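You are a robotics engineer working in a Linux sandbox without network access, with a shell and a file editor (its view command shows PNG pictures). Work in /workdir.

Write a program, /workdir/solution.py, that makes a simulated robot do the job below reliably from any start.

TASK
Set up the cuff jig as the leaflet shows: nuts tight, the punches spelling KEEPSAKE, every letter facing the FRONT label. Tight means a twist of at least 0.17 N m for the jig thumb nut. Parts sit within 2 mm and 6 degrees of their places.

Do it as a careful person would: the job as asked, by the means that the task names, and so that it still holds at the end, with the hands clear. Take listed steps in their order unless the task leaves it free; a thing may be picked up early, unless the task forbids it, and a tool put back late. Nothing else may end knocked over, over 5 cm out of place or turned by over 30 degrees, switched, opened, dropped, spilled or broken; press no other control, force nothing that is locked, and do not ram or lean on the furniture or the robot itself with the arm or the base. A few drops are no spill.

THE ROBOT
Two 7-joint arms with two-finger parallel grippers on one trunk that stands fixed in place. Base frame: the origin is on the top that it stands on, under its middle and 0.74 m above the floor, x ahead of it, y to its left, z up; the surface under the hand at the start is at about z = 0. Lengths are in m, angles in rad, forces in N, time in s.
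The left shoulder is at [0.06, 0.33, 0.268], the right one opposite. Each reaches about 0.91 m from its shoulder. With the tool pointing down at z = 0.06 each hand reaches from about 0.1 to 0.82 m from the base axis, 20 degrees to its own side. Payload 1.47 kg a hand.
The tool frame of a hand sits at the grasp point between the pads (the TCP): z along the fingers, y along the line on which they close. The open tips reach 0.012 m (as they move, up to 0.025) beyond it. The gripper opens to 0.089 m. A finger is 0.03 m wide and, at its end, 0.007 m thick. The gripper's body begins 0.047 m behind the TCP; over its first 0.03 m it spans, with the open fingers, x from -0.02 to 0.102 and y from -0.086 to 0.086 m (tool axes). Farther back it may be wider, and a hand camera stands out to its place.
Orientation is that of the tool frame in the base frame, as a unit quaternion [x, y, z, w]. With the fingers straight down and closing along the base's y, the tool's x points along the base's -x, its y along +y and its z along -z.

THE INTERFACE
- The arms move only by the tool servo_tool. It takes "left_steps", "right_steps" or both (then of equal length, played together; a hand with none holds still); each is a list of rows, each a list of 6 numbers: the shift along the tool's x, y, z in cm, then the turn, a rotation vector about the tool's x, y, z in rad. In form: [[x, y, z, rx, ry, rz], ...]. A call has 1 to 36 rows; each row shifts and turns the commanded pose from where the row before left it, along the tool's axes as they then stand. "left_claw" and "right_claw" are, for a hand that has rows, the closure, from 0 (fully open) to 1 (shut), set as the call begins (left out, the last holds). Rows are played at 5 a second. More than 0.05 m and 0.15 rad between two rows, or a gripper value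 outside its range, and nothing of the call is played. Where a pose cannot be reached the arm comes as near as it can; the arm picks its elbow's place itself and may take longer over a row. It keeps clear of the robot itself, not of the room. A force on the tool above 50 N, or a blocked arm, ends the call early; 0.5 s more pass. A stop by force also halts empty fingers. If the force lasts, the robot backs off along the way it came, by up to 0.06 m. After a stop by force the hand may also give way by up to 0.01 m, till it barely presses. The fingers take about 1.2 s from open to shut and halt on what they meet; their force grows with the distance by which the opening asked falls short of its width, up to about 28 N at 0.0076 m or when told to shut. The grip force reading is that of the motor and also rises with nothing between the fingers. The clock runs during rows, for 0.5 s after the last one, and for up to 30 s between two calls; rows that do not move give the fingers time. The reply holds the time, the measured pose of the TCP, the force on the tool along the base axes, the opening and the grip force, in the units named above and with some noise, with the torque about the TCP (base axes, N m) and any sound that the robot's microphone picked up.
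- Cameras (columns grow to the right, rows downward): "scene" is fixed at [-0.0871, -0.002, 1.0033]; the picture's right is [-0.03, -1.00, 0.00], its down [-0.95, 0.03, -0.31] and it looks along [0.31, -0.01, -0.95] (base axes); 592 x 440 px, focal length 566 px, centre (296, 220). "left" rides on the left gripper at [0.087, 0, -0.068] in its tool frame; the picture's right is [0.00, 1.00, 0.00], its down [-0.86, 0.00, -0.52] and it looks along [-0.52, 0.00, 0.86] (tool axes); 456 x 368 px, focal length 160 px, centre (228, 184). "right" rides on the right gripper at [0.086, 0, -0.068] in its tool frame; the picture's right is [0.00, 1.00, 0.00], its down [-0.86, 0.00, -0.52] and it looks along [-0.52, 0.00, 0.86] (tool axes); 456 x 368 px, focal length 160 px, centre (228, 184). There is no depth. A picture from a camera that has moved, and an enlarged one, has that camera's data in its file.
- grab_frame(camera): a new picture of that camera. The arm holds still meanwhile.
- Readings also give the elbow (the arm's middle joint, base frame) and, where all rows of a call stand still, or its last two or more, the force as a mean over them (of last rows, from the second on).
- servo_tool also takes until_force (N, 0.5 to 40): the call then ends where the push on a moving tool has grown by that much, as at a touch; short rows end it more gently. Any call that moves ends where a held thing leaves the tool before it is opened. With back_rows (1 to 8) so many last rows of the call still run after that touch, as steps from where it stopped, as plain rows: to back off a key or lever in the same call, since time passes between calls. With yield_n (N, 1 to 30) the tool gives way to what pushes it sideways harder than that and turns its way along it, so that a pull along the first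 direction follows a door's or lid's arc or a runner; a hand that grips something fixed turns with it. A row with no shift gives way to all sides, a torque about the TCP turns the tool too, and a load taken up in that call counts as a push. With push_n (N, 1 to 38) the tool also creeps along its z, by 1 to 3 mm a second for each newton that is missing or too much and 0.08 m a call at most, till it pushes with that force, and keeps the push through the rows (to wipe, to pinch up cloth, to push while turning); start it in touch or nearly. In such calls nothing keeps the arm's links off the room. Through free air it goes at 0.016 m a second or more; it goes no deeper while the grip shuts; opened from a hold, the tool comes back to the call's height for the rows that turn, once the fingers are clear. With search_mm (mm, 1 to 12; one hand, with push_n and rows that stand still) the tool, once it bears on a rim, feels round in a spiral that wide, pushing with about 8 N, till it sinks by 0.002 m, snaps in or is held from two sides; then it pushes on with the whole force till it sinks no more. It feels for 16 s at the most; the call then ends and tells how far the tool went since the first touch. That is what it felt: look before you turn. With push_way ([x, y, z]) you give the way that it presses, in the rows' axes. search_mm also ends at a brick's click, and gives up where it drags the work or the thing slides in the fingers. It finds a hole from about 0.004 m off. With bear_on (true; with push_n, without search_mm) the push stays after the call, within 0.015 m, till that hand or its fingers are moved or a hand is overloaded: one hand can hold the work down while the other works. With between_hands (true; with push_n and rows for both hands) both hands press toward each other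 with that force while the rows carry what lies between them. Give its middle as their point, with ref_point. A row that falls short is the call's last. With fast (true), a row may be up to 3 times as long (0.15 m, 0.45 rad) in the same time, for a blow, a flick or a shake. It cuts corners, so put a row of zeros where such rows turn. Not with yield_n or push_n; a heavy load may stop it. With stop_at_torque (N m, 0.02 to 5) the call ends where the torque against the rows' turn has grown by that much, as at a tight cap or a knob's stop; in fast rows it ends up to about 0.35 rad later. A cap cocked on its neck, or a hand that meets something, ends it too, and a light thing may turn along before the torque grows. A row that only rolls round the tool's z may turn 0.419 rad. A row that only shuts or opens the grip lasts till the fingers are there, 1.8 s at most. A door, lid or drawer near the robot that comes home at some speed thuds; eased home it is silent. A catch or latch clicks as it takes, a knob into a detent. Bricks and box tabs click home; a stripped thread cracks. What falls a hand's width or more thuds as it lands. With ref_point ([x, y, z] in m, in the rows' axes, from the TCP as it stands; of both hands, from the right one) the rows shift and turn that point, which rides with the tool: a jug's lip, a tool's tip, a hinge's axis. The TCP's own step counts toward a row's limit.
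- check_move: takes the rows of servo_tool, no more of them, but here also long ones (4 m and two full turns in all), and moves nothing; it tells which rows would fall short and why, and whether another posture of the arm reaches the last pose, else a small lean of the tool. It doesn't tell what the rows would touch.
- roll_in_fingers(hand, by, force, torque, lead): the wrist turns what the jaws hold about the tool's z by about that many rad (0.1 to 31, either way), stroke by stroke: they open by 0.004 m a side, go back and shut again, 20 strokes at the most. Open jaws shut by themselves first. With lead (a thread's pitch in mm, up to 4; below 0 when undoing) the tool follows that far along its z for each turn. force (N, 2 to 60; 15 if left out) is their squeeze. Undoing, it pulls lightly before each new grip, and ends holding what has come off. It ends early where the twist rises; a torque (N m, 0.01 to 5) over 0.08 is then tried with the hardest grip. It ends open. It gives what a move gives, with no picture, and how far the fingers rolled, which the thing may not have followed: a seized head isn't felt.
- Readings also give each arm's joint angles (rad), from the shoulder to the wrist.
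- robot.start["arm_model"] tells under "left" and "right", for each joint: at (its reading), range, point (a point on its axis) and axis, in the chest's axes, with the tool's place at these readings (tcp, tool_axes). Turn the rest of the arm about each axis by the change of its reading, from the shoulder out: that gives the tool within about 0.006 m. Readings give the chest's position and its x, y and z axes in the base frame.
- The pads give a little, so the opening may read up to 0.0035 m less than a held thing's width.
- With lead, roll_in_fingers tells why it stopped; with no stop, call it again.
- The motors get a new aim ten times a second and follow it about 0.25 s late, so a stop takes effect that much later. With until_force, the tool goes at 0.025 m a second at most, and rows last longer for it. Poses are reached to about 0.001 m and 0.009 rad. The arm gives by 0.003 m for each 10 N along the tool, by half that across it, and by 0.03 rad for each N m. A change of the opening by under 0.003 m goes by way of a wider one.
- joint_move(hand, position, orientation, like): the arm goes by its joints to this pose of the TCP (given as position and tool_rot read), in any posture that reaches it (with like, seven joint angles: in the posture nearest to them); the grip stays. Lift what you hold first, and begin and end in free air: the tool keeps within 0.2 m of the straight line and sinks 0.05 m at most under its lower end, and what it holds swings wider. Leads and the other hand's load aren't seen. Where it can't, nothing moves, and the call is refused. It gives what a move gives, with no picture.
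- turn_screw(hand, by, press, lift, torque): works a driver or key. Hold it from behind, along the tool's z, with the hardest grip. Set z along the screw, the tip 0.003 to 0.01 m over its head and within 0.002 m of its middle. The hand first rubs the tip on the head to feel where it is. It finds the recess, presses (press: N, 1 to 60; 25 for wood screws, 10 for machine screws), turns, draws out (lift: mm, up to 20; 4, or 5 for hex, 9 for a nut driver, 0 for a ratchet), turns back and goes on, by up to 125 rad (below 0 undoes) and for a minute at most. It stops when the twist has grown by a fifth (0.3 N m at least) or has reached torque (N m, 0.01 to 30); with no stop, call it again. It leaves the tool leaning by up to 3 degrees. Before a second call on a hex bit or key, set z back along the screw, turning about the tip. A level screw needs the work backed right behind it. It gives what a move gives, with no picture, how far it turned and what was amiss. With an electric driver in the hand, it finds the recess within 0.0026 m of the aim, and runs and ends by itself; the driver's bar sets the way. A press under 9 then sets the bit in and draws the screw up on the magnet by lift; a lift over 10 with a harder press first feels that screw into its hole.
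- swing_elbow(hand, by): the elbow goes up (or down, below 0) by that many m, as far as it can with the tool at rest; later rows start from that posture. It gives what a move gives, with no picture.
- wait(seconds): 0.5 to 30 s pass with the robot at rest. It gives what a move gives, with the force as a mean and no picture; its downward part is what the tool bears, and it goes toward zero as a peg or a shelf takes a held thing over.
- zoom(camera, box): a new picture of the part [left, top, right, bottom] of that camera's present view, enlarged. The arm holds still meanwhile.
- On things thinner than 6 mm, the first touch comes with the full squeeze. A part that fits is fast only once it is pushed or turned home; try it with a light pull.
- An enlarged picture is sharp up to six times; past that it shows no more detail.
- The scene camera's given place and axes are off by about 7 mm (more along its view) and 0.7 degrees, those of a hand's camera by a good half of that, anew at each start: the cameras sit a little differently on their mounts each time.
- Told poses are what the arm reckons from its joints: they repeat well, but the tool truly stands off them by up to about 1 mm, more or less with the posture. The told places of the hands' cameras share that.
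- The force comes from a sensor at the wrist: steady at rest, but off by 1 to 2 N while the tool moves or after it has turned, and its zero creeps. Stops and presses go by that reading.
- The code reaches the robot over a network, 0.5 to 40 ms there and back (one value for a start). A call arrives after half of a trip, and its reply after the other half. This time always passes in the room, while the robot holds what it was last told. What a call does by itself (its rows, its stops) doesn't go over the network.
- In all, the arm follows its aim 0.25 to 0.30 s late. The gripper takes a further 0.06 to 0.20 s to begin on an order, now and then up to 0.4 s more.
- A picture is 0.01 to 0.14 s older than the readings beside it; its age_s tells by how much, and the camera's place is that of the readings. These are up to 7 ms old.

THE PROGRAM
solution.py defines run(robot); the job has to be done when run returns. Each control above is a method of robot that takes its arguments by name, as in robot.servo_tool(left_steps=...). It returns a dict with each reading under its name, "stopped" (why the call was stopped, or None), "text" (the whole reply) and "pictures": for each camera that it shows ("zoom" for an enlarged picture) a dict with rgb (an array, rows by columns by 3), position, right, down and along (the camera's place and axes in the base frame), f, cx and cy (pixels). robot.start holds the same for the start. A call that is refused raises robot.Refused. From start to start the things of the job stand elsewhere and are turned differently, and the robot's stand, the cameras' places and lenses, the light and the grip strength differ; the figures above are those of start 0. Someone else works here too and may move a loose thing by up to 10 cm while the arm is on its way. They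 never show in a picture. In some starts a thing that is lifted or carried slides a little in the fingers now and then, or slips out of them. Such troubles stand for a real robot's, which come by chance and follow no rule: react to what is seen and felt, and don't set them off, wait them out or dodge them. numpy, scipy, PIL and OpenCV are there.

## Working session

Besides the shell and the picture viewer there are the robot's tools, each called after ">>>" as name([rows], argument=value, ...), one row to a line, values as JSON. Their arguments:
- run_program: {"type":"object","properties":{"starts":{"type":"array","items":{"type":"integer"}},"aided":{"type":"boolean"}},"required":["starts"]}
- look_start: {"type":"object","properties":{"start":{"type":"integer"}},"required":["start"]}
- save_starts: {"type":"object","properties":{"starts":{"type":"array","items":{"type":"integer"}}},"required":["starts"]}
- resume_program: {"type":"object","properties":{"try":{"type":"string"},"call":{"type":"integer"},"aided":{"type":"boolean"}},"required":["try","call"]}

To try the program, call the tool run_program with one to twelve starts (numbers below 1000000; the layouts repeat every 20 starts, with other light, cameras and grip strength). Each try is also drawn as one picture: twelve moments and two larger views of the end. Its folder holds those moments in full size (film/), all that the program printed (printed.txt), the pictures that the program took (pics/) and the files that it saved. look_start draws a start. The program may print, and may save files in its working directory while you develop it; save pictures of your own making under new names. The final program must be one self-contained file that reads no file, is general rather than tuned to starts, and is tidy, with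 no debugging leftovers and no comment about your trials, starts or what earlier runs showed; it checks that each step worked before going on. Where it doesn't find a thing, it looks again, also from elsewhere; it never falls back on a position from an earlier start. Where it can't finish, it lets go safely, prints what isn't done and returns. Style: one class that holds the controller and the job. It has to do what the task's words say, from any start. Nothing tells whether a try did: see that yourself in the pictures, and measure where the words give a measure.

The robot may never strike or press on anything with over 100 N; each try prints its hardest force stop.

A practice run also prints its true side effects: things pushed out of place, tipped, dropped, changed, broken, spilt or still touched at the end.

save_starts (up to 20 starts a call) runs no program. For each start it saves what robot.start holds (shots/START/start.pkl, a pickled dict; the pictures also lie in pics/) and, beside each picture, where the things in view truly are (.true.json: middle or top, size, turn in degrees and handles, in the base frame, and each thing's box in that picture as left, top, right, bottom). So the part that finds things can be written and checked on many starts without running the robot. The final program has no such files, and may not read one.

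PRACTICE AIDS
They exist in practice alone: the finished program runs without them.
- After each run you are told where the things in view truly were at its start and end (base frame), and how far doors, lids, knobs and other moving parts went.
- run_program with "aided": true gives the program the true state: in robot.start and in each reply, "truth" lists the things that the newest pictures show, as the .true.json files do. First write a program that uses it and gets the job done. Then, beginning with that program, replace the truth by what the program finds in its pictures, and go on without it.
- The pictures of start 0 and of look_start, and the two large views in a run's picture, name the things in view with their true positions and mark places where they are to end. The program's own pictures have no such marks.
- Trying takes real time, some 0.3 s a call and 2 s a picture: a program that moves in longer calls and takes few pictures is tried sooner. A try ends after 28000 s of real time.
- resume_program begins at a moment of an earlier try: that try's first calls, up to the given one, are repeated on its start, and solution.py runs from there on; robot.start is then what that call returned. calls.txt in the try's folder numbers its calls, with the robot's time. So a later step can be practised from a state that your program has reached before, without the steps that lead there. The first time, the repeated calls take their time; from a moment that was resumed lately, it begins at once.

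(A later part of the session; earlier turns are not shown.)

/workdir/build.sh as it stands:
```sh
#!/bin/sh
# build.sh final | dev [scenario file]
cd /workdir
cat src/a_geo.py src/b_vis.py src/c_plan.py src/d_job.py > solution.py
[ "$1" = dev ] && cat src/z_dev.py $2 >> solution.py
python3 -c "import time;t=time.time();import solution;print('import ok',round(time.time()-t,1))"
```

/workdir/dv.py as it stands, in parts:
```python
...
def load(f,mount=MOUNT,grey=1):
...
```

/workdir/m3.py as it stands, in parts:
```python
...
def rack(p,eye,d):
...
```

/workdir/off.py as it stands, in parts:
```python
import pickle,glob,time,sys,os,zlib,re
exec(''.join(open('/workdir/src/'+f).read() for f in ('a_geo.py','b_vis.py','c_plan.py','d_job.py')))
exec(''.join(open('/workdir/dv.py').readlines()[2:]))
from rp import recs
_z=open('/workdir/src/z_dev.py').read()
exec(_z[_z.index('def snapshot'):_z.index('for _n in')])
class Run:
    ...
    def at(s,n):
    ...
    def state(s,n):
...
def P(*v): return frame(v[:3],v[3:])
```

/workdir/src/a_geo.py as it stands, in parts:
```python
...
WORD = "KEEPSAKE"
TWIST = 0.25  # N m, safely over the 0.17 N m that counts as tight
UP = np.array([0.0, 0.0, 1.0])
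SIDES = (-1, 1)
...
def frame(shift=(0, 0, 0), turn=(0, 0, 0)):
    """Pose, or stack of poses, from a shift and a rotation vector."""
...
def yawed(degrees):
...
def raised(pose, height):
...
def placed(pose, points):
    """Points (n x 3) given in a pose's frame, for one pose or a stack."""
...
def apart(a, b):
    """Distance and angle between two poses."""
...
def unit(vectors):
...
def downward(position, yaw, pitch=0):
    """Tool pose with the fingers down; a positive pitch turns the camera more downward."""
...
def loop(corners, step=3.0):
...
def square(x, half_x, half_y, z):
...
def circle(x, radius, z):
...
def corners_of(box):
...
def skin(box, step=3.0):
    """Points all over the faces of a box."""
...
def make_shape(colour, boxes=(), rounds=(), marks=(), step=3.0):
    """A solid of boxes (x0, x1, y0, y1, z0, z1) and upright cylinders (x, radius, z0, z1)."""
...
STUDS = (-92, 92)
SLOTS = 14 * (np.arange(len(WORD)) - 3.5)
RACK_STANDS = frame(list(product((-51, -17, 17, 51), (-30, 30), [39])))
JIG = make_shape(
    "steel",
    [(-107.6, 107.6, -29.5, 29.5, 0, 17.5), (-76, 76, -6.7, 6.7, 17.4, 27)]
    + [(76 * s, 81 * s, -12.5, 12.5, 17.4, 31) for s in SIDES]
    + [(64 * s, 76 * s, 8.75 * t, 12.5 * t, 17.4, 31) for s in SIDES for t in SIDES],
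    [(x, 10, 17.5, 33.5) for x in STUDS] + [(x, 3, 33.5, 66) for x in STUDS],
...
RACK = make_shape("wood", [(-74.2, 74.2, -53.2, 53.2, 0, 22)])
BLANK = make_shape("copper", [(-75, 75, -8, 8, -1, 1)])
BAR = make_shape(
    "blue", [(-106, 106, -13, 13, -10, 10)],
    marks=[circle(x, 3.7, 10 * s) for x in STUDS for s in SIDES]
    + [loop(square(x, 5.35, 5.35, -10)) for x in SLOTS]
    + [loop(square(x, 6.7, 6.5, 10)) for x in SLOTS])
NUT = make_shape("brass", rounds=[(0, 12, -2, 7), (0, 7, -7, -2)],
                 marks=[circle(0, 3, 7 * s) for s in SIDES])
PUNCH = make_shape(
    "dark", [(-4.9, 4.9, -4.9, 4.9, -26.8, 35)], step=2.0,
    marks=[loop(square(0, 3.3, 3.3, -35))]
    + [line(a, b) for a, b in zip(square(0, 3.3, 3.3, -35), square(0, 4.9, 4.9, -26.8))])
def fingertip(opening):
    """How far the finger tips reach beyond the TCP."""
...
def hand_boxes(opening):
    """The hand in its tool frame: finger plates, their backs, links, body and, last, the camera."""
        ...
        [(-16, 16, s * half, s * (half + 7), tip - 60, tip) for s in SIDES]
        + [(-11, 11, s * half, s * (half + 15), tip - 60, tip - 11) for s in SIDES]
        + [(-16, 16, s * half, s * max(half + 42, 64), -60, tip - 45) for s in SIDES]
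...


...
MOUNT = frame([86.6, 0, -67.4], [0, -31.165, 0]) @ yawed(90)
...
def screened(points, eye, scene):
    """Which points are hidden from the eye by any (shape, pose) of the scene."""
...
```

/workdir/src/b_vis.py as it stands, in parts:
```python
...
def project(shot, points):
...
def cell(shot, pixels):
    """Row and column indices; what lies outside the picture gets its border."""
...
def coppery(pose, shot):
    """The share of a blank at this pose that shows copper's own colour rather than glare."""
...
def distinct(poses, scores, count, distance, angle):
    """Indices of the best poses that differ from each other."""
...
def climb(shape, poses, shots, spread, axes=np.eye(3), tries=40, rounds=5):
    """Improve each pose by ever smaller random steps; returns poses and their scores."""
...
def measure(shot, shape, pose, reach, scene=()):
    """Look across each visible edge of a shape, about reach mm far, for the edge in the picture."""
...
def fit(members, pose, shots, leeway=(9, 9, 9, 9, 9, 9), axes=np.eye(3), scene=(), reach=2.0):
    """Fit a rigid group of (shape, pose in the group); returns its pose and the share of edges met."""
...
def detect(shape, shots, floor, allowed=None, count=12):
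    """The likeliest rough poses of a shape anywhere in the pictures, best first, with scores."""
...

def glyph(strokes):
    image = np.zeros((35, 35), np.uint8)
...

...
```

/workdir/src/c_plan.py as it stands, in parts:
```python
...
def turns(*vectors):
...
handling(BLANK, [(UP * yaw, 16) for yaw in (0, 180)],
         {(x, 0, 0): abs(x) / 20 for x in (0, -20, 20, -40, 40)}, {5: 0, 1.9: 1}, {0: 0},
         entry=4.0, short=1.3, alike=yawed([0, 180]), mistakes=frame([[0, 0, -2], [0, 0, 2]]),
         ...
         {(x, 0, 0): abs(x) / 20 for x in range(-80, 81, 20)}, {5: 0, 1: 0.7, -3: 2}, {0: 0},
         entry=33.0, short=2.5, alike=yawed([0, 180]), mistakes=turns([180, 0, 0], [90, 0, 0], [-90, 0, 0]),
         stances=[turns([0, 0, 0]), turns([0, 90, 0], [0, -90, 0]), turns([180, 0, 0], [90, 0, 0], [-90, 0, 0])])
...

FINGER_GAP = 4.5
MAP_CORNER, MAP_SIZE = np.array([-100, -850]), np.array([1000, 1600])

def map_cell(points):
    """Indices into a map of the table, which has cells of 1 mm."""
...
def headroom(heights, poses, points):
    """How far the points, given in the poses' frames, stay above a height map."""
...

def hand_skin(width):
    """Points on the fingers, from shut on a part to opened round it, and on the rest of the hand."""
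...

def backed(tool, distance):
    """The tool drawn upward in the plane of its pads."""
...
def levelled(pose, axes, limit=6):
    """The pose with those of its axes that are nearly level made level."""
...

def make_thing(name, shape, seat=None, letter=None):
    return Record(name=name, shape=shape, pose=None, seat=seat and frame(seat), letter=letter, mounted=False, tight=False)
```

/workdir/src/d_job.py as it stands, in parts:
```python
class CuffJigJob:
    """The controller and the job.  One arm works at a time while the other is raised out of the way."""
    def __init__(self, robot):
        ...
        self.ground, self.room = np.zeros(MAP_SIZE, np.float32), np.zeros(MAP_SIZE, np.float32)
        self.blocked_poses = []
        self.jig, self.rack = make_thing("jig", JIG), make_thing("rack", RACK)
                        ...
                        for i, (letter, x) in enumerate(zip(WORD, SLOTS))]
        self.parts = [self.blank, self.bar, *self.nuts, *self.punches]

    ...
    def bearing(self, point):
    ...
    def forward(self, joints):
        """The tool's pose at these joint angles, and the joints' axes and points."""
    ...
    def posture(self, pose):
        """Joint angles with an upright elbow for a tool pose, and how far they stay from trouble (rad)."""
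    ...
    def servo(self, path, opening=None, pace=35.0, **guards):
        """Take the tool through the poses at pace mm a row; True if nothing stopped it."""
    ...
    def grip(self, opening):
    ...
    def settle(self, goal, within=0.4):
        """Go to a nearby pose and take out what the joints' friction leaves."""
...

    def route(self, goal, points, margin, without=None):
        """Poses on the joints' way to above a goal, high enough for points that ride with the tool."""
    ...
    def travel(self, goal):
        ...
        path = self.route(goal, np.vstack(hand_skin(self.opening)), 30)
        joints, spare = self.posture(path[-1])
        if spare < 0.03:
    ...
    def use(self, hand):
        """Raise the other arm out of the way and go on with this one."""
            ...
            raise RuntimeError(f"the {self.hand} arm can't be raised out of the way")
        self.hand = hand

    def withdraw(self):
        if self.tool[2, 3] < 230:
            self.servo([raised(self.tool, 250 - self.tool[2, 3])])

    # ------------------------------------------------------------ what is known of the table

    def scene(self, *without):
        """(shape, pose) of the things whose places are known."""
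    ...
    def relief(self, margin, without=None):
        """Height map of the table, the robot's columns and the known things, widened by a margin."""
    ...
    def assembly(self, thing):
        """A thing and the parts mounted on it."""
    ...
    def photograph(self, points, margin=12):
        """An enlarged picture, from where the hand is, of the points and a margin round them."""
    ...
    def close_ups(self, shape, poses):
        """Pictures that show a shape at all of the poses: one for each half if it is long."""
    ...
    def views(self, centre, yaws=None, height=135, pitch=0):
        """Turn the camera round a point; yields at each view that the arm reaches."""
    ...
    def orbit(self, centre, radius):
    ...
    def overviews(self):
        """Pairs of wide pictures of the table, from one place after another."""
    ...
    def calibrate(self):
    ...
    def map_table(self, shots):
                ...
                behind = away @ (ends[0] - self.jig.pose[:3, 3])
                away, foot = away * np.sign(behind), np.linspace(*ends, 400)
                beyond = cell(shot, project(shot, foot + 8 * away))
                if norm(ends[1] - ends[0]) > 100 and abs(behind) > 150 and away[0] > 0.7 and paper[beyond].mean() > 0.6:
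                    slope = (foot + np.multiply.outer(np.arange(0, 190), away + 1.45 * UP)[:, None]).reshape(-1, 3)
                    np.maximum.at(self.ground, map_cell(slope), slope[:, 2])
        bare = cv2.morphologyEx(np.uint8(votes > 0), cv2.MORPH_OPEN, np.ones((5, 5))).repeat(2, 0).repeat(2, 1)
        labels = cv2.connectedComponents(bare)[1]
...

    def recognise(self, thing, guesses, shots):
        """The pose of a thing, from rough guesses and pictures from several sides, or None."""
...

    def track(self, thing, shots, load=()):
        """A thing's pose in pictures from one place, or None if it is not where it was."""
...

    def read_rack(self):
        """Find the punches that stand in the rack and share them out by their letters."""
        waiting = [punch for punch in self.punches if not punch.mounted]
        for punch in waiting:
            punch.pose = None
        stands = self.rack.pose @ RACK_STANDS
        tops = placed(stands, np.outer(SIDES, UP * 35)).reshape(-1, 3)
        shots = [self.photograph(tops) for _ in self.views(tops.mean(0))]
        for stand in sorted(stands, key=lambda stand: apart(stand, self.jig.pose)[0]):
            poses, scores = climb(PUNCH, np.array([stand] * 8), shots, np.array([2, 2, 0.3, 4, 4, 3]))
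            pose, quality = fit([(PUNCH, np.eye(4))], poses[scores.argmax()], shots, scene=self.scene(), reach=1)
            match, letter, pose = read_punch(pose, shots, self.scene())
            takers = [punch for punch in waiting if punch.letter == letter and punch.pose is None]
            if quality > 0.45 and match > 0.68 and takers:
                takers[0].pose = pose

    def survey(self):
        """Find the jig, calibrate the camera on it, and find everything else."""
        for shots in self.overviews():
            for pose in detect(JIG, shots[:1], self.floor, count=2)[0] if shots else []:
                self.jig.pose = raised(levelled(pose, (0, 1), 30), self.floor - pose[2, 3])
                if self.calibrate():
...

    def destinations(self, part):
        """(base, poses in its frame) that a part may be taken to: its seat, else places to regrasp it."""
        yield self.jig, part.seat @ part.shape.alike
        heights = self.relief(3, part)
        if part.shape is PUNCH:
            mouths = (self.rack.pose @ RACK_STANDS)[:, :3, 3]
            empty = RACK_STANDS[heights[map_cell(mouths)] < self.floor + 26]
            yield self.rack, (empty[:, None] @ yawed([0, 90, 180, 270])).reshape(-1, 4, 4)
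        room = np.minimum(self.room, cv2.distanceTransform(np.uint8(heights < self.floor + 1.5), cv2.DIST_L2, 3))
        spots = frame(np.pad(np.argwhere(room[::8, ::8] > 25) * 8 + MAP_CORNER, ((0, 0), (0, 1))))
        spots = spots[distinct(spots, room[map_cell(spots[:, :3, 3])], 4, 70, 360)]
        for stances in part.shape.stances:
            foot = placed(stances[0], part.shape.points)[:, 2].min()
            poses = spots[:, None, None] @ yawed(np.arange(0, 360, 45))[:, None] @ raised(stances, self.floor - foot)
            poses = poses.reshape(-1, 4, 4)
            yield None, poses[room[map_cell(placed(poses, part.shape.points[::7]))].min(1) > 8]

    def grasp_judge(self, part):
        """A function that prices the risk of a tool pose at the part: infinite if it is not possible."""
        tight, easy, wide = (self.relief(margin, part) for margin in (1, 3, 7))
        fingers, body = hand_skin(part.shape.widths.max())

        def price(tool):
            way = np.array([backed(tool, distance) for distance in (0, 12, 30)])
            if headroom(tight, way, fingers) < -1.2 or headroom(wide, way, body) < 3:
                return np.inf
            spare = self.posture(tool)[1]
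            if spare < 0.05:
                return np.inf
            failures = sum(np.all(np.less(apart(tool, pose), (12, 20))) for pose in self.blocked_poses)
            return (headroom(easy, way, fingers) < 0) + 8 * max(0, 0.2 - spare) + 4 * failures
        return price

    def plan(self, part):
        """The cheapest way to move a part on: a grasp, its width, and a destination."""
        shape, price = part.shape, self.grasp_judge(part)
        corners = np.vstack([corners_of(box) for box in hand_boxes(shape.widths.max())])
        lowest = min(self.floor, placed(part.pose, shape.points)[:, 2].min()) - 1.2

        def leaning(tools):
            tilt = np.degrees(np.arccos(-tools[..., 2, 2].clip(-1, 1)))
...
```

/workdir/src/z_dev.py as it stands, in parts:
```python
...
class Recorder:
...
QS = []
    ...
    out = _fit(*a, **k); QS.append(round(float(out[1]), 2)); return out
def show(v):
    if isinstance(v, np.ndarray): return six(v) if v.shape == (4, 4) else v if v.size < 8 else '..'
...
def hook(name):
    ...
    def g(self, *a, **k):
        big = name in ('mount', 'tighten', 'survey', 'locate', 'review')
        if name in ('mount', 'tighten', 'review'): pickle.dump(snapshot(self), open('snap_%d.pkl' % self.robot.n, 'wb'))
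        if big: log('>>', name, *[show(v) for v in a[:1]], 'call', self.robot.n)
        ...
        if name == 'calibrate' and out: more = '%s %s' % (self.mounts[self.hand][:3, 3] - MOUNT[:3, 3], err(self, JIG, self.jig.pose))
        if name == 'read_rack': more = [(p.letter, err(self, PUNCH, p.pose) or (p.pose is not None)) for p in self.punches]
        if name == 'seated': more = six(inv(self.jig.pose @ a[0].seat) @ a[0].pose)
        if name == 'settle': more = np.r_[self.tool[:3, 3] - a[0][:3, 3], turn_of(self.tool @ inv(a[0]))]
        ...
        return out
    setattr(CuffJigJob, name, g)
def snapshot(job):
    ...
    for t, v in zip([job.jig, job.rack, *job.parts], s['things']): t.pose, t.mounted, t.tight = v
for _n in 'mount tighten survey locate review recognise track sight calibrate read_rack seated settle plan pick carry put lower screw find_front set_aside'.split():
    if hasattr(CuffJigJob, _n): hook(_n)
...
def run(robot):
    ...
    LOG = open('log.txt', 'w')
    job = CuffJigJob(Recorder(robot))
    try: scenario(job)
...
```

View /workdir/v/a.png

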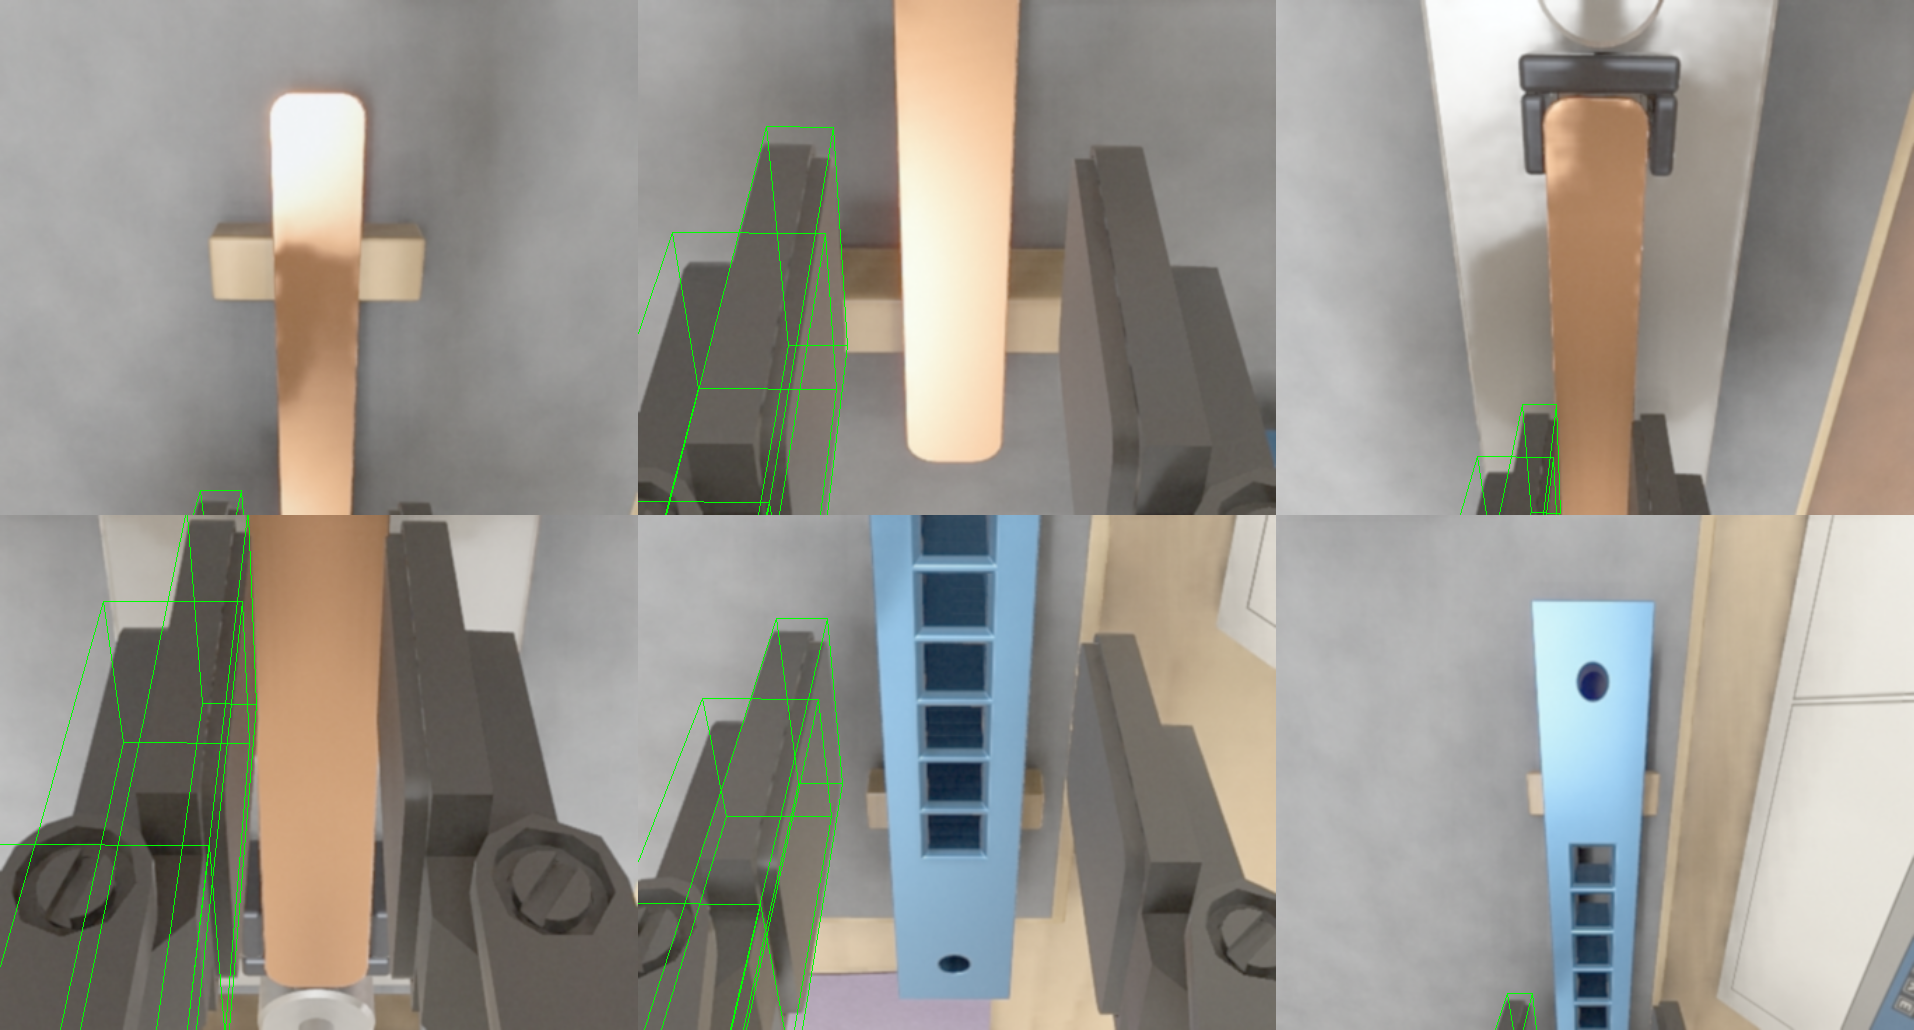

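```bash
cd /workdir && cp -r src src_v1 && python3 - <<'EOF'
import re
def sub(path, old, new, count=1):
    s=open(path).read(); assert s.count(old)>=1,(path,old); open(path,'w').write(s.replace(old,new,count))
def cut(path, a, b, new):
    s=open(path).read(); i=s.index(a); j=s.index(b,i) if b else len(s); open(path,'w').write(s[:i]+new+s[j:])
open('ed.py','w').write('''def sub(path, old, new, count=1):
    s=open(path).read(); assert s.count(old)>=1,(path,old); open(path,'w').write(s.replace(old,new,count))
def cut(path, a, b, new):
    s=open(path).read(); i=s.index(a); j=s.index(b,i) if b else len(s); open(path,'w').write(s[:i]+new+s[j:])
A,B,C,D,Z=['/workdir/src/'+f for f in ('a_geo.py','b_vis.py','c_plan.py','d_job.py','z_dev.py')]
''')
A,B,C,D,Z=['src/'+f for f in ('a_geo.py','b_vis.py','c_plan.py','d_job.py','z_dev.py')]
sub(A,'''    + [loop(square(x, 5.35, 5.35, -10)) for x in SLOTS]
    + [loop(square(x, 6.7, 6.5, 10)) for x in SLOTS])
''','''    + [loop(square(x, 5.35, 5.35, 10 * s)) for x in SLOTS for s in SIDES])
CHAMFERS = make_shape("blue", marks=[loop(square(x, 6.6, 6.6, 10)) for x in SLOTS])
''')
sub(B,'''def glyph(strokes):''','''def chamfer_evidence(pose, shots):
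    """Above zero if close pictures show the slots' chamfers on the +z side of a bar, below if on its -z."""
    evidence = 0
    for shot, side in product(shots, SIDES):
        face = pose @ frame(turn=[90 - 90 * side, 0, 0])
        offset = shot.camera[:3, 3] - face[:3, 3]
        if unit(offset) @ face[:3, 2] > 0.42 and norm(offset) < 0.35 * shot.f:
            edges = measure(shot, CHAMFERS, face, 0.3)
            evidence += side * np.sum((edges.found & (abs(edges.offsets) < 0.5)) - 0.5)
    return evidence


def glyph(strokes):''')
sub(C,'mistakes=turns([180, 0, 0], [90, 0, 0], [-90, 0, 0]),','mistakes=turns([90, 0, 0]),')
sub(C,'{5: 0, 1.9: 1}','{4: 0, 1.2: 1}')
sub(C,'FINGER_GAP = 4.5\n','')
cut(C,'def hand_skin','def backed','''@cache
def hand_skin(width, gap):
    """Points on the fingers, from shut on a part to a gap beside it, and on the rest of the hand."""
    shut, opened = hand_boxes(width), hand_boxes(min(width + 2 * gap, 89))
    boxes = np.stack([np.minimum(shut, opened)[..., 0], np.maximum(shut, opened)[..., 1]], -1)
    return np.vstack([skin(box, 4) for box in boxes[:4]]), np.vstack([skin(box, 12) for box in boxes[4:]])


''')
cut(C,'def make_thing',None,'''def make_thing(name, shape, base=None, seat=(0, 0, 0), letter=None):
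    """A thing of the job; a part has its seat on a base."""
    return Record(name=name, shape=shape, base=base, seat=frame(seat), letter=letter,
                  pose=None, mounted=False, tight=False, tries=0)


''')
cut(D,'        self.blocked_poses = []','        self.parts = [','''        self.blocked_poses, self.load = [], np.zeros((0, 3))
        self.jig, self.rack = make_thing("jig", JIG), make_thing("rack", RACK)
        self.blank = make_thing("blank", BLANK, self.jig, (0, 0, 28))
        self.bar = make_thing("guide bar", BAR, self.jig, (0, 0, 44))
        self.nuts = [make_thing(side + " nut", NUT, self.jig, (x, 0, 67)) for side, x in zip(("left", "right"), STUDS)]
        self.punches = [make_thing(f"punch {i + 1} ({letter})", PUNCH, self.bar, (x, 0, 20), letter)
                        for i, (letter, x) in enumerate(zip(WORD, SLOTS))]
''')
cut(D,'    def route(','        joints, spare = self.posture(path[-1])','''    def route(self, goal, margin):
        """Poses on the joints' way to above a goal, high enough for the hand and what it holds."""
        points = np.vstack([*hand_skin(round(self.opening), 3), self.load])
        path = np.array([self.forward(joints)[0] for joints in np.linspace(self.joints, self.posture(goal)[0], 25)])
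        path[0], path[-1] = self.tool, goal
        own = np.linspace(path[0, 2, 3], path[-1, 2, 3], len(path))
        path[:, 2, 3] = 0
        path[:, 2, 3] = own.clip(margin - headroom(self.relief(margin), path, points))
        return path

    def travel(self, goal):
        """Bring the hand to a pose, or as low over it as is safe; False if the arm can't."""
        path = self.route(goal, 30)
''')
sub(D,'''                away, foot = away * np.sign(behind), np.linspace(*ends, 400)
                beyond = cell(shot, project(shot, foot + 8 * away))
''','''                away = away * np.sign(behind)
                beyond = cell(shot, project(shot, np.linspace(*ends) + 8 * away))
''')
sub(D,'''                    slope = (foot + np.multiply.outer(np.arange(0, 190), away + 1.45 * UP)[:, None]).reshape(-1, 3)
                    np.maximum.at(self.ground, map_cell(slope), slope[:, 2])
''','''                    foot = np.linspace(*(ends + np.outer(SIDES, 60 * unit(ends[1] - ends[0]))), 600)
                    slope = (foot + np.multiply.outer(np.arange(190), away + 2 * UP)[:, None]).reshape(-1, 3)
                    np.maximum.at(self.ground, map_cell(slope), slope[:, 2].clip(max=275))
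''')
cut(D,'    def recognise(','    def track(','''    def candidates(self, thing, guesses, shots):
        """The poses near rough guesses at which a thing's edges are met, best first."""
        shape, group, leeway = thing.shape, self.assembly(thing), (9,) * 6
        members = [(shape, np.eye(4))] + [(part.shape, inv(thing.pose) @ part.pose) for part in group[1:]]
        others = self.scene(*group)
        if not thing.base:
            guesses = [raised(levelled(guess, (0, 1), 30), self.floor - guess[2, 3]) for guess in guesses]
            leeway = (9, 9, 1, 0.02, 0.02, 9)
        fits = sorted((fit(members, guess, shots, leeway, scene=others) for guess in guesses), key=lambda f: -f[1])
        fits = fits[:3 if shape is PUNCH else 1]
        if thing.base:
            fits += [fit(members, pose @ slip, shots, scene=others) for pose, _ in fits for slip in shape.mistakes]
        return [pose for pose, quality in sorted(fits, key=lambda f: -f[1])
                if quality > 0.45 and self.vacant(thing)(pose[None])[0]]

    def recognise(self, thing, guesses, shots):
        """The pose of a thing, from rough guesses and pictures from several sides, or None."""
        shape, before = thing.shape, self.jig.pose if thing.pose is None else thing.pose
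        for pose in self.candidates(thing, guesses, shots):
            if shape is PUNCH:
                match, letter, pose = read_punch(pose, shots, self.scene(thing))
                if match < 0.68 or letter != thing.letter:
                    continue
                return pose
            if shape is NUT:
                return levelled(pose @ yawed(np.degrees(np.arctan2(pose[2, 1], pose[2, 0]))), (0, 2))
            if shape is BAR:
                evidence = chamfer_evidence(pose, shots) + 5 * pose[:3, 2] @ before[:3, 2]
                pose = levelled(pose @ frame(turn=[180 * (evidence < 0), 0, 0]), (1, 2), 2)
            if shape is BLANK:
                if max(coppery(pose, shot) for shot in shots) < 0.3:
                    continue
                pose = levelled(pose @ frame(turn=[180 * (pose[2, 2] < 0), 0, 0]), (1,))
            return pose @ yawed(180 * (pose[:3, 0] @ self.jig.pose[:3, 0] < 0))
        return None

    def details(self, shape, pose):
        """Close pictures of what tells one side of a part from the other: a bar's slots, a punch's ends."""
        if shape is BAR:
            return [self.photograph(placed(pose, square(0, 18, 5, 0))) for _ in self.views(pose[:3, 3], None, 70, 15)]
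        shots = []
        for end in placed(pose, np.outer(SIDES, UP * 35)):
            x, y, _ = pose[:3, 3] - end
            shots += [self.photograph(end[None], 20) for _ in self.views(end, [np.degrees(np.arctan2(y, x))], 60)]
        return shots

    def inspect(self, thing, centre):
        """Look for a thing round a point, from several sides; returns its pose or None."""
        shape = thing.shape
        shots = self.orbit(centre, np.ptp(shape.bounds) / 2 + (40 if shape is PUNCH or shape is NUT else 20))
        if len(shots) < 2:
            return None
        guesses = list(detect(shape, shots, self.floor, self.vacant(thing), 5)[0])
        guesses = self.candidates(thing, guesses + [thing.pose] * (thing.pose is not None), shots)
        pose = self.recognise(thing, guesses, shots)
        if guesses and (shape is BAR and not thing.mounted or shape is PUNCH and pose is None):
            pose = self.recognise(thing, guesses, shots + self.details(shape, guesses[0]))
        return pose

    def places_to_look(self, thing, shots):
        """Where a thing was last known, what ever wider pictures suggest, and then the table bit by bit."""
        last = (self.jig if thing.pose is None else thing).pose[:3, 3]
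        if thing.pose is not None:
            yield last
            shots = self.orbit(last, 100 + np.ptp(thing.shape.bounds) / 2)
        for wide in chain([shots], self.overviews()):
            poses, scores = detect(thing.shape, wide, self.floor, self.vacant(thing), 40) if wide else ([], [])
            if len(poses):
                yield from poses[distinct(poses, scores, 3, 50, 360), :3, 3]
        grid = np.array(list(product(range(130, 600, 100), range(-540, 400, 100), [self.floor + 15])))
        yield from grid[np.argsort(norm(grid - last, axis=1))[:24]]

    def locate(self, thing, shots=()):
        """Find a thing wherever it is now."""
        for centre in self.places_to_look(thing, shots):
            pose = self.inspect(thing, centre)
            if pose is not None and norm((pose[:3, 3] - centre)[:2]) > 40:
                self.shift(thing, pose)
                pose = self.inspect(thing, pose[:3, 3])
            if pose is not None:
                return self.shift(thing, pose)
        raise RuntimeError(f"the {thing.name} was not found")

''')
cut(D,'    def read_rack(','    def survey(','''    def read_rack(self):
        """Find the punches that stand in the rack and share them out by their letters."""
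        stands = sorted(self.rack.pose @ RACK_STANDS, key=lambda stand: apart(stand, self.jig.pose)[0])
        for turn in (0, 40, -40):
            ends, unread = placed(np.array(stands), np.outer(SIDES, UP * 35)).reshape(-1, 3), []
            yaws = self.bearing(ends.mean(0)) + turn - np.array([300, 180, 60])
            shots = [self.photograph(ends) for _ in self.views(ends.mean(0), yaws)]
            for stand in stands if shots else []:
                poses, scores = climb(PUNCH, np.array([stand] * 8), shots, np.array([2, 2, 0.3, 4, 4, 3]))
                pose, quality = fit([(PUNCH, np.eye(4))], poses[scores.argmax()], shots, scene=self.scene(), reach=1)
                match, letter, pose = read_punch(pose, shots, self.scene())
                takers = [punch for punch in self.punches if punch.letter == letter and punch.pose is None]
                if quality > 0.45 and match > 0.68 and takers:
                    takers[0].pose = pose
                else:
                    unread.append(stand)
            if not unread:
                return
            stands = unread

''')
cut(D,'    def destinations(',None,'''    def destinations(self, part):
        """(base, poses in its frame) that a part may be taken to: its seat, else places to regrasp it."""
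        yield part.base, part.seat @ part.shape.alike
        heights = self.relief(3, part)
        if part.shape is PUNCH:
            mouths = (self.rack.pose @ RACK_STANDS)[:, :3, 3]
            empty = RACK_STANDS[heights[map_cell(mouths)] < self.floor + 26]
            yield self.rack, (empty[:, None] @ yawed([0, 90, 180, 270])).reshape(-1, 4, 4)
        room = self.free_mat(heights)
        spots = frame(np.pad(np.argwhere(room[::8, ::8] > 25) * 8 + MAP_CORNER, ((0, 0), (0, 1))))
        spots = spots[distinct(spots, room[map_cell(spots[:, :3, 3])], 4, 70, 360)]
        for stances in part.shape.stances:
            foot = placed(stances[0], part.shape.points)[:, 2].min()
            poses = spots[:, None, None] @ yawed(np.arange(0, 360, 45))[:, None] @ raised(stances, self.floor - foot)
            poses = poses.reshape(-1, 4, 4)
            yield None, poses[room[map_cell(placed(poses, part.shape.points[::7]))].min(1) > 8]

    def free_mat(self, heights):
        """Map of how far the bare, empty mat reaches round each place."""
        return np.minimum(self.room, cv2.distanceTransform(np.uint8(heights < self.floor + 1.5), cv2.DIST_L2, 3))

    def grasp_judge(self, part, gap):
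        """A function that prices the risk of a tool pose at the part: infinite if it is not possible."""
        tight, easy, wide = (self.relief(margin, part) for margin in (int(gap > 3), 3, 7))

        def price(tool, width):
            fingers, body = hand_skin(width, gap)
            way = np.array([backed(tool, distance) for distance in (0, 12, 30)])
            if headroom(tight, way, fingers) < -1.6 or headroom(wide, way, body) < 3:
                return np.inf
            spare = min(self.posture(tool)[1], self.posture(raised(tool, 80))[1])
            if spare < 0.05:
                return np.inf
            failures = sum(np.all(np.less(apart(tool, pose), (12, 20))) for pose in self.blocked_poses)
            return (headroom(easy, way, fingers) < 0) + 8 * max(0, 0.2 - spare) + 4 * failures
        return price

    def plan(self, part, gap, held=None):
        """The cheapest grasp and destination for a part, or None; a held grasp is kept to set it aside."""
        shape, price = part.shape, self.grasp_judge(part, gap)
        corners = np.vstack([corners_of(box) for box in hand_boxes(70)[6:]] + [square(0, 16, 5, fingertip(70))])

        def leaning(tools):
            tilt = np.degrees(np.arccos(-tools[..., 2, 2].clip(-1, 1)))
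            bottom = (tools[..., 2, :3] @ corners.T).min(-1) + tools[..., 2, 3]
            return np.where((tilt < 92) & (bottom > 0) & (abs(tools[..., 2, 1]) < 0.72), (tilt / 25) ** 2, np.inf)

        grasps, widths = (held.grasp[None], [held.width]) if held else (shape.grasps, shape.widths)
        first_cost = np.zeros(1) if held else shape.costs + leaning(part.pose @ grasps)
        pick_price = cache(lambda index: 0 if held else price(part.pose @ grasps[index], widths[index]))
        usable = np.flatnonzero(np.isfinite(first_cost))
        for base, places in islice(self.destinations(part), bool(held), None):
            goals = base.pose @ places if base else places
            costs = first_cost[usable] + leaning(goals[:, None] @ grasps[usable])
            best, least = None, 30.0
            for goal, index in zip(*np.unravel_index(np.argsort(costs, axis=None), costs.shape)):
                cost, index = costs[goal, index], usable[index]
                if cost >= least:
                    break
                cost += pick_price(index)
                if cost < least:
                    tool = goals[goal] @ grasps[index]
                    cost += price(tool, widths[index])
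                if cost < least:
                    view = placed(raised(goals[goal], shape.entry + 4), corners_of(shape.bounds))
                    cost += 3 * screened(view, (raised(tool, shape.entry) @ MOUNT)[:3, 3], self.scene(part)).mean()
                if cost < least:
                    best = Record(grasp=grasps[index], width=widths[index], gap=gap, base=base, place=places[goal])
                    least = cost
            if best:
                return best
        return None

    def plan_drag(self, part):
        """A tool pose with shut fingers on top of a part, and a shift that draws the part into the open."""
        points, price = placed(part.pose, part.shape.points), self.grasp_judge(part, 0)
        maps = [self.relief(margin, part) for margin in (0, 8, 16, 24)]
        fingers = hand_skin(0, 0)[0]

        def crowding(shift):
            way = [(maps[0], points + share * shift) for share in (0.25, 0.5, 0.75, 1)]
            end = [(heights, points + shift) for heights in maps]
            return (10 * sum(np.mean(heights[map_cell(at)] > at[:, 2] + 3) for heights, at in way)
                    + sum(np.mean(abs(heights[map_cell(at)] - self.floor) > 3) for heights, at in end))

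        own = np.zeros(MAP_SIZE, np.float32)
        np.maximum.at(own, map_cell(points), points[:, 2])
        own = cv2.dilate(own, np.ones((3, 3)))
        spots = points[distinct(frame(points), -norm(points - part.pose[:3, 3], axis=1), 25, 8, 360)]
        for shift in sorted(circle(0, 35, 0)[::3, :3], key=crowding)[:6]:
            for spot, yaw in product(spots, range(0, 360, 15)):
                tool = downward(spot, self.bearing(spot) - 180 + yaw)
                tool = raised(tool, -headroom(own, tool, fingers))
                if price(tool, 0) < 4 and price(frame(shift) @ tool, 0) < 4:
                    return tool, shift
        raise RuntimeError(f"the {part.name} lies where the hand can't get at it")

    # ------------------------------------------------------------ handling

    def holds(self, plan):
        return abs(self.opening - plan.width + 1) < 3.5

    def approach(self, tool, opening):
        """Bring the hand a little above a pose, with the fingers at an opening; True if it got there."""
        above = backed(tool, 32)
        if not self.travel(above):
            return False
        self.grip(opening)
        return self.servo([above], pace=20) and apart(self.tool, above)[0] < 4

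    def let_go(self, plan):
        self.grip(plan.width + 2 * plan.gap)
        self.load = self.load[:0]
        self.servo([backed(self.tool, 35)], pace=15)

    def drag(self, part):
        """Draw a part that can't be gripped where it lies into the open, under the finger tips."""
        tool, shift = self.plan_drag(part)
        self.blocked_poses.append(tool)
        if self.approach(tool, 0):
            if not self.servo([raised(tool, -5)], pace=4, until_force=4):
                self.servo([frame(shift) @ self.tool], pace=3, push_n=6)
            self.servo([raised(self.tool, 35)], pace=15)

    def pick(self, part, plan):
        """Grip a part, after a last look at it from close by; True if it is in the fingers."""
        tool = part.pose @ plan.grasp
        if not self.approach(tool, plan.width + 2 * plan.gap):
            self.blocked_poses.append(tool)
            return False
        pose = self.track(part, self.close_ups(part.shape, [part.pose]))
        if pose is None:
            return False
        part.pose, tool = pose, raised(pose @ plan.grasp, -2 * (part.shape is BLANK))
        self.settle(backed(tool, 24), plan.gap / 4)
        self.servo([tool], pace=4, until_force=4)
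        if apart(self.tool, tool)[0] < 4.5:
            plan.grasp = inv(pose) @ raised(tool, self.tool[2, 3] - tool[2, 3])
            self.grip(0)
            if self.holds(plan):
                return True
        self.blocked_poses.append(tool)
        self.let_go(plan)
        return False

    def carry(self, part, plan):
        """Bring a held part over its destination."""
        self.load = placed(inv(plan.grasp), part.shape.points)
        if self.holds(plan):
            goal = (plan.base.pose @ plan.place if plan.base else plan.place) @ plan.grasp
            path = self.route(goal, 10)[::3]
            self.servo([*path, raised(goal, min(path[-1, 2, 3] - goal[2, 3], part.shape.entry + 14))], pace=20)

    def sight(self, part, plan):
        """See how the part sits in the fingers; returns the pose of its destination, if that is seen."""
        shape, expected = part.shape, self.tool @ inv(plan.grasp)
        goal = plan.base.pose @ plan.place if plan.base else plan.place
        shots = self.close_ups(shape, [expected, raised(goal, shape.entry / 2)])
        tool = shots[0].tool
        expected, axes, members = tool @ inv(plan.grasp), tool[:3, :3], [(shape, np.eye(4))]
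        leeway = (1, 0.1, 1, 0.1, 1.5, 0.2)
        pose, quality = fit(members, expected, shots, leeway, axes, reach=1)
        slid, scores = climb(shape, np.array([expected] * 24), shots, np.array([6, 0, 6, 0, 8, 0]), axes)
        for guess in slid[distinct(slid, scores, 4, 1.5, 3)]:
            other, better = fit(members, guess, shots, leeway, axes, reach=1)
            if better > quality + 0.04:
                pose, quality = other, better
        if quality > 0.35:
            plan.grasp = inv(pose) @ tool
        if not plan.base:
            return goal
        base = self.track(plan.base, shots, [(shape, tool @ inv(plan.grasp))])
        return None if base is None else base @ plan.place

    def lower(self, goal, shape):
        """Feel the way down to a goal; returns how far above it the tool was stopped."""
        gap = self.tool[2, 3] - goal[2, 3]
        for _ in range(4):
            self.servo([raised(self.tool, -gap - 2)], pace=1 + shape.entry / 15, until_force=4)
            before, gap = gap, self.tool[2, 3] - goal[2, 3]
            if gap < shape.short or gap > min(shape.entry - 2, before - 2):
                break
        return gap

    def put(self, part, plan):
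        """Take a held part to its destination and set it down; True if it went all the way."""
        shape, base_checked = part.shape, False
        self.carry(part, plan)
        for _ in range(8):
            if not self.holds(plan):
                break
            place = self.sight(part, plan)
            if place is None and not base_checked:
                self.locate(plan.base.base or plan.base)
                self.carry(part, plan)
                base_checked = True
                continue
            goal = (plan.base.pose @ plan.place if place is None else place) @ plan.grasp
            if self.grasp_judge(part, 2)(goal, plan.width) == np.inf:
                break
            hover = raised(goal, shape.entry + 4 if plan.base else 6)
            far = apart(self.tool, hover)[0] > 3
            self.settle(hover, 1.0 if far or shape is PUNCH else 0.4)
            if not far and self.holds(plan):
                if self.lower(goal, shape) < shape.short:
                    return True
                self.servo([hover], pace=10)
        return False

    def lay_down(self):
        """Lower whatever is held onto the freest part of the mat."""
        room = self.free_mat(self.relief(3))
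        goal = self.tool
        goal[:2, 3] = np.unravel_index(room.argmax(), room.shape) + MAP_CORNER
        if room.any():
            self.servo(self.route(goal, 20)[::3], pace=20)
        self.servo([raised(self.tool, -self.tool[2, 3])], pace=4, until_force=4)

    def move(self, part, plan):
        """Take a part to its destination, or else set it aside; True if it was set down, not lost."""
        in_hole = part.shape is PUNCH and abs(part.pose[2, 2]) > 0.96
        lift = 28 * part.pose[:3, 2] * np.sign(part.pose[2, 2]) if in_hole else 8 * UP
        self.servo([frame(lift) @ self.tool], pace=10)
        part.pose = None
        down = self.put(part, plan)
        if not down and self.holds(plan):
            aside = self.plan(part, plan.gap, plan)
            down, plan = aside and self.put(part, aside), aside or plan
        if not down and self.holds(plan):
            self.lay_down()
        pose = self.tool @ inv(plan.grasp)
        part.pose = pose if down else raised(pose, self.floor + 20 - pose[2, 3])
        self.let_go(plan)
        return down

    def seated(self, part):
        """Whether the part's last seen pose is its seat."""
        off = inv(part.base.pose @ part.seat) @ part.pose
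        if part.shape is NUT:
            return norm(off[:2, 3]) < 1.8 and -8 < off[2, 3] < 3 and off[2, 2] > 0.99
        return (norm(off[:3, 3]) < 1.9 and apart(off, part.shape.alike)[1].min() < 5
                and abs(off[2, 0]) * part.shape.bounds[0, 1] < 1.1)

    def mount(self, part):
        """Make one move that brings a part towards its seat, and see what came of it."""
        self.use("right")
        if part.pose is None:
            self.locate(part)
        plan, down, seen = self.plan(part, 4.5) or self.plan(part, 2), True, None
        if not plan:
            self.drag(part)
        elif self.pick(part, plan):
            down = self.move(part, plan)
            if down and part.shape is PUNCH:
                seen = self.track(part, self.close_ups(PUNCH, [part.pose]))
        if seen is None:
            self.grip(89)
            self.locate(part)
        else:
            part.pose = seen
        nearly = apart(part.pose, part.base.pose @ part.seat)[0] < 8 and not self.seated(part)
        if nearly or not down:
            self.review()
        part.mounted = self.seated(part)

    def wrench(self, nut, jig):
        """Tool pose on the axis of a nut's stud, with the pads round the nut's rim."""
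        stud = (jig @ nut.seat)[:3, 3]
        return downward([*stud[:2], nut.pose[2, 3] - 3 + fingertip(24)], self.bearing(stud) - 180)

    def screw(self, tool):
        """Roll the nut under the tool until the twist is reached; True if it was."""
        self.settle(raised(tool, 14))
        self.servo([tool], pace=3, until_force=5)
        for _ in range(5):
            if abs(self.tool[2, 3] - tool[2, 3] + 3) > 6 or norm((self.tool - tool)[:2, 3]) > 3:
                break
            self.state = self.robot.roll_in_fingers(hand=self.hand, by=31, lead=1.0, torque=TWIST)
            if "torque" in (self.state["stopped"] or ""):
                return True
        return False

    def tighten(self, nut):
        """Run a nut down and tighten it, with an arm that has room to turn there."""
        self.use("right" if norm((nut.pose[:3, 3] - self.shoulders["right"])[:2]) > 222 else "left")
        if self.approach(self.wrench(nut, self.jig.pose), 36):
            jig = self.track(self.jig, [self.photograph(nut.pose[None, :3, 3], 50)])
            if jig is not None:
                nut.tight = self.screw(self.wrench(nut, jig))
                self.grip(36)
                self.servo([raised(self.tool, 35)], pace=15)
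        self.grip(89)
        nut.mounted = False
        self.review()
        nut.pose = raised(self.jig.pose @ nut.seat, -6 * nut.tight)
        self.locate(nut)
        nut.mounted = self.seated(nut)
        nut.tight = nut.tight and nut.mounted and nut.pose[2, 3] < self.bar.pose[2, 3] + 18.5

    def review(self):
        """Look at the jig again, and at whether the parts that can be seen on it are still in their seats."""
        self.grip(89)
        self.locate(self.jig)
        parts = [part for part in self.assembly(self.jig)[1:]
                 if not screened(placed(part.pose, part.shape.points), part.pose[:3, 3] + 500 * UP, self.scene(part)).mean() > 0.6]
        poses = [self.jig.pose, raised(self.jig.pose, 35)]
        shots = [shot for _ in self.views(poses[1][:3, 3]) for shot in self.close_ups(JIG, poses)] if parts else []
        for part in parts:
            pose = self.recognise(part, [part.pose], shots)
            if pose is None or apart(pose, part.pose)[0] > 1.5:
                self.locate(part)
            else:
                part.pose = pose
            part.mounted = self.seated(part)
            part.tight &= part.mounted

    # ------------------------------------------------------------ the job

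    def open_steps(self):
        """(action, part) for all that is still to do, in the leaflet's order."""
        return ([(self.mount, part) for part in (self.blank, self.bar, *self.nuts) if not part.mounted]
                + [(self.tighten, nut) for nut in self.nuts if not nut.tight]
                + [(self.mount, punch) for punch in self.punches if not punch.mounted])

    def run(self):
        try:
            self.use("right")
            self.survey()
            self.work()
        except (RuntimeError, self.robot.Refused) as trouble:
            print(f"Stopped: {trouble}. Not done:",
                  ", ".join(f"{action.__name__} {part.name}" for action, part in self.open_steps()))
            if len(self.load):
                self.lay_down()
                self.grip(self.opening + 10)
        self.withdraw()

    def work(self):
        while self.open_steps():
            action, part = self.open_steps()[0]
            part.tries += 1
            if part.tries > 14:
                raise RuntimeError(f"too many tries with the {part.name}")
            action(part)
            if not self.open_steps():
                self.review()


def run(robot):
    CuffJigJob(robot).run()
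''')
sub(D,'''        self.hand = hand

    def withdraw''','''        self.hand = hand
        if self.mounts:
            self.grip(89)
            if hand in self.mounts:
                self.locate(self.jig)
            elif not self.calibrate():
                raise RuntimeError(f"the {hand} camera does not see the jig")

    def withdraw''')
sub(Z,"six(inv(self.jig.pose @ a[0].seat) @ a[0].pose)","six(inv(a[0].base.pose @ a[0].seat) @ a[0].pose)")
sub(Z,"    setattr(CuffJigJob, name, g)","    g.__name__ = name\n    setattr(CuffJigJob, name, g)")
sub(Z,"find_front set_aside","find_front drag plan_drag lay_down")
sub(Z,"def show(v):","""_ce, _rp = chamfer_evidence, read_punch
def chamfer_evidence(*a):
    out = _ce(*a); QS.insert(0, ('chamfer', float(out))); return out
def read_punch(*a):
    out = _rp(*a); QS.insert(0, out[1] + '%.2f' % out[0]); return out
def show(v):""")
sub(Z,"if name in ('mount', 'tighten', 'review'): pickle","if name in ('mount', 'tighten'): pickle")
sub(Z,"[(p.letter, err(self, PUNCH, p.pose) or (p.pose is not None)) for p in self.punches]","[p.letter for p in self.punches if p.pose is not None]")
EOF
./build.sh dev; cat > t1.py <<'EOF'
from off import *
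r=Run('runs/008_start0'); j=r.at(92); j.blank.pose=P(254,-115.7,9.6,0,0,89.4)
for x in (254,250,240):
    j.blank.pose[0,3]=x
    for g in (4.5,2):
        t=time.time();p=j.plan(j.blank,g);print(x,g,p and (six(j.blank.pose@p.grasp),p.base and p.base.name),time.time()-t)
    t=time.time();T,s=j.plan_drag(j.blank);print(six(T),s,time.time()-t)
j.blank.pose=P(222,-118,26.5,0,0,90);print(j.plan(j.blank,2));T,s=j.plan_drag(j.blank);print(six(T),s)
for p in j.parts:
    if p is not j.blank:
        t=time.time();q=j.plan(p,4.5);print(p.name,six(q.grasp),q.base.name,six(q.base.pose@q.place@q.grasp),round(time.time()-t,2))
    p.pose=p.base.pose@p.seat;p.mounted=True
r=Run('runs/008_start1'); j=r.at(100)
for a,b,T in ((124,134,P(200.9,-69.7,51.9,0,0,-90)),(34,46,P(390.3,-250.5,26.3,0,0,-90))):
    S=r.shots(a,b); U=j.recognise(j.bar,[T],S); print(six(U),chamfer_evidence(U,S))
EOF
python3 t1.py
```

```text
import ok 1.1
254 4.5 None 0.09594368934631348
254 2 None 0.08381533622741699
[ 253.98 -117.17   34.83  164.65   72.73   -0.  ] [35.  0.  0.] 0.11009764671325684
250 4.5 None 0.08165812492370605
250 2 None 0.08199262619018555
[ 249.98 -117.17   34.83  164.27   73.59   -0.  ] [35.  0.  0.] 0.10239124298095703
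240 4.5 None 0.08397960662841797
240 2 None 0.07904982566833496
[ 245.38 -111.34   34.83  121.93  132.42   -0.  ] [35.  0.  0.] 0.11628246307373047
None
[ 222.   -116.53   51.73  161.21   80.07   -0.  ] [35.  0.  0.]
guide bar [ -0.     0.    19.81   0.   180.     0.  ] jig [ 199.6  -120.09   72.16  127.34 -127.22   -0.  ] 0.05
left nut [  4.91   2.83  23.64 168.77  45.22 -22.22] jig [194.61 -25.26  98.99  42.74 159.8   -5.63] 0.86
right nut [ -5.67   0.    23.64   0.   165.     0.  ] jig [ 202.52 -207.18   98.99  148.4    85.77  -19.54] 2.4
punch 1 (K) [  -0.     -0.     39.82 -127.28  127.28    0.  ] guide bar [ 199.56  -71.09  112.17    0.08 -180.     -0.  ] 0.06
punch 2 (E) [  10.     -0.     39.82 -180.      0.      0.  ] guide bar [ 199.58  -95.09  112.17  127.34 -127.22   -0.  ] 0.61
punch 3 (E) [  10.     -0.     39.82 -180.      0.      0.  ] guide bar [ 199.59 -109.09  112.17  127.34 -127.22   -0.  ] 0.59
punch 4 (P) [ 10.     0.    39.82   0.   180.     0.  ] guide bar [ 199.61 -123.09  112.17 -127.22 -127.34    0.  ] 1.36
punch 5 (S) [  10.     -0.     39.82 -180.      0.      0.  ] guide bar [ 199.62 -137.09  112.17  127.34 -127.22   -0.  ] 0.61
punch 6 (A) [  10.     -0.     39.82 -180.      0.      0.  ] guide bar [ 199.63 -151.09  112.17  127.34 -127.22   -0.  ] 1.41
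punch 7 (K) [  10.     -0.     39.82 -180.      0.      0.  ] guide bar [ 199.64 -165.09  112.17  127.34 -127.22   -0.  ] 1.41
punch 8 (E) [ 10.     0.    39.82   0.   180.     0.  ] guide bar [ 199.66 -179.09  112.17 -127.22 -127.34    0.  ] 2.65
[200.95 -69.74  51.85  -0.05  -0.05 -90.07] 136.5
[ 390.54 -250.31   25.96   -0.14   -0.14  -90.07] 151.5
```

```bash
cd /workdir && python3 - <<'EOF'
from ed import *
sub(A,"s * (half + 15), tip - 60, tip - 11)","s * (half + 14), tip - 60, tip - 12)")
EOF
cat > mkres.py <<'EOF'
import sys,base64,os
run,n,code=sys.argv[1:4]
b=base64.b64encode(open(f'runs/{run}/snap_{n}.pkl','rb').read())
open('src/s_res.py','w').write(f"import base64\ndef P(*v): return frame(v[:3], v[3:])\ndef scenario(job):\n    restore(job, pickle.loads(base64.b64decode({b!r})))\n"+''.join('    '+l+'\n' for l in code.split('\n')))
os.system('./build.sh dev src/s_res.py')
EOF
python3 - <<'EOF'
from ed import *
sub(Z,"    job = CuffJigJob(Recorder(robot))","""    for h in ('left', 'right'):
        if h not in robot.start.setdefault('pictures', {}): robot.start['pictures'][h] = robot.grab_frame(camera=h)['pictures'][h]
    job = CuffJigJob(Recorder(robot))""")
EOF
sed -n 88,95p runs/008_start0/calls.txt; python3 mkres.py 008_start0 67 'job.blank.pose=P(254,-115.7,9.6,0,0,89.4)
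job.drag(job.blank); job.grip(89); job.locate(job.blank); job.mount(job.blank)'
```

```text
88 175.6 s zoom
89 178.7 s joint_move
90 178.8 s zoom
91 181.9 s joint_move
92 181.9 s zoom
import ok 1.3
```

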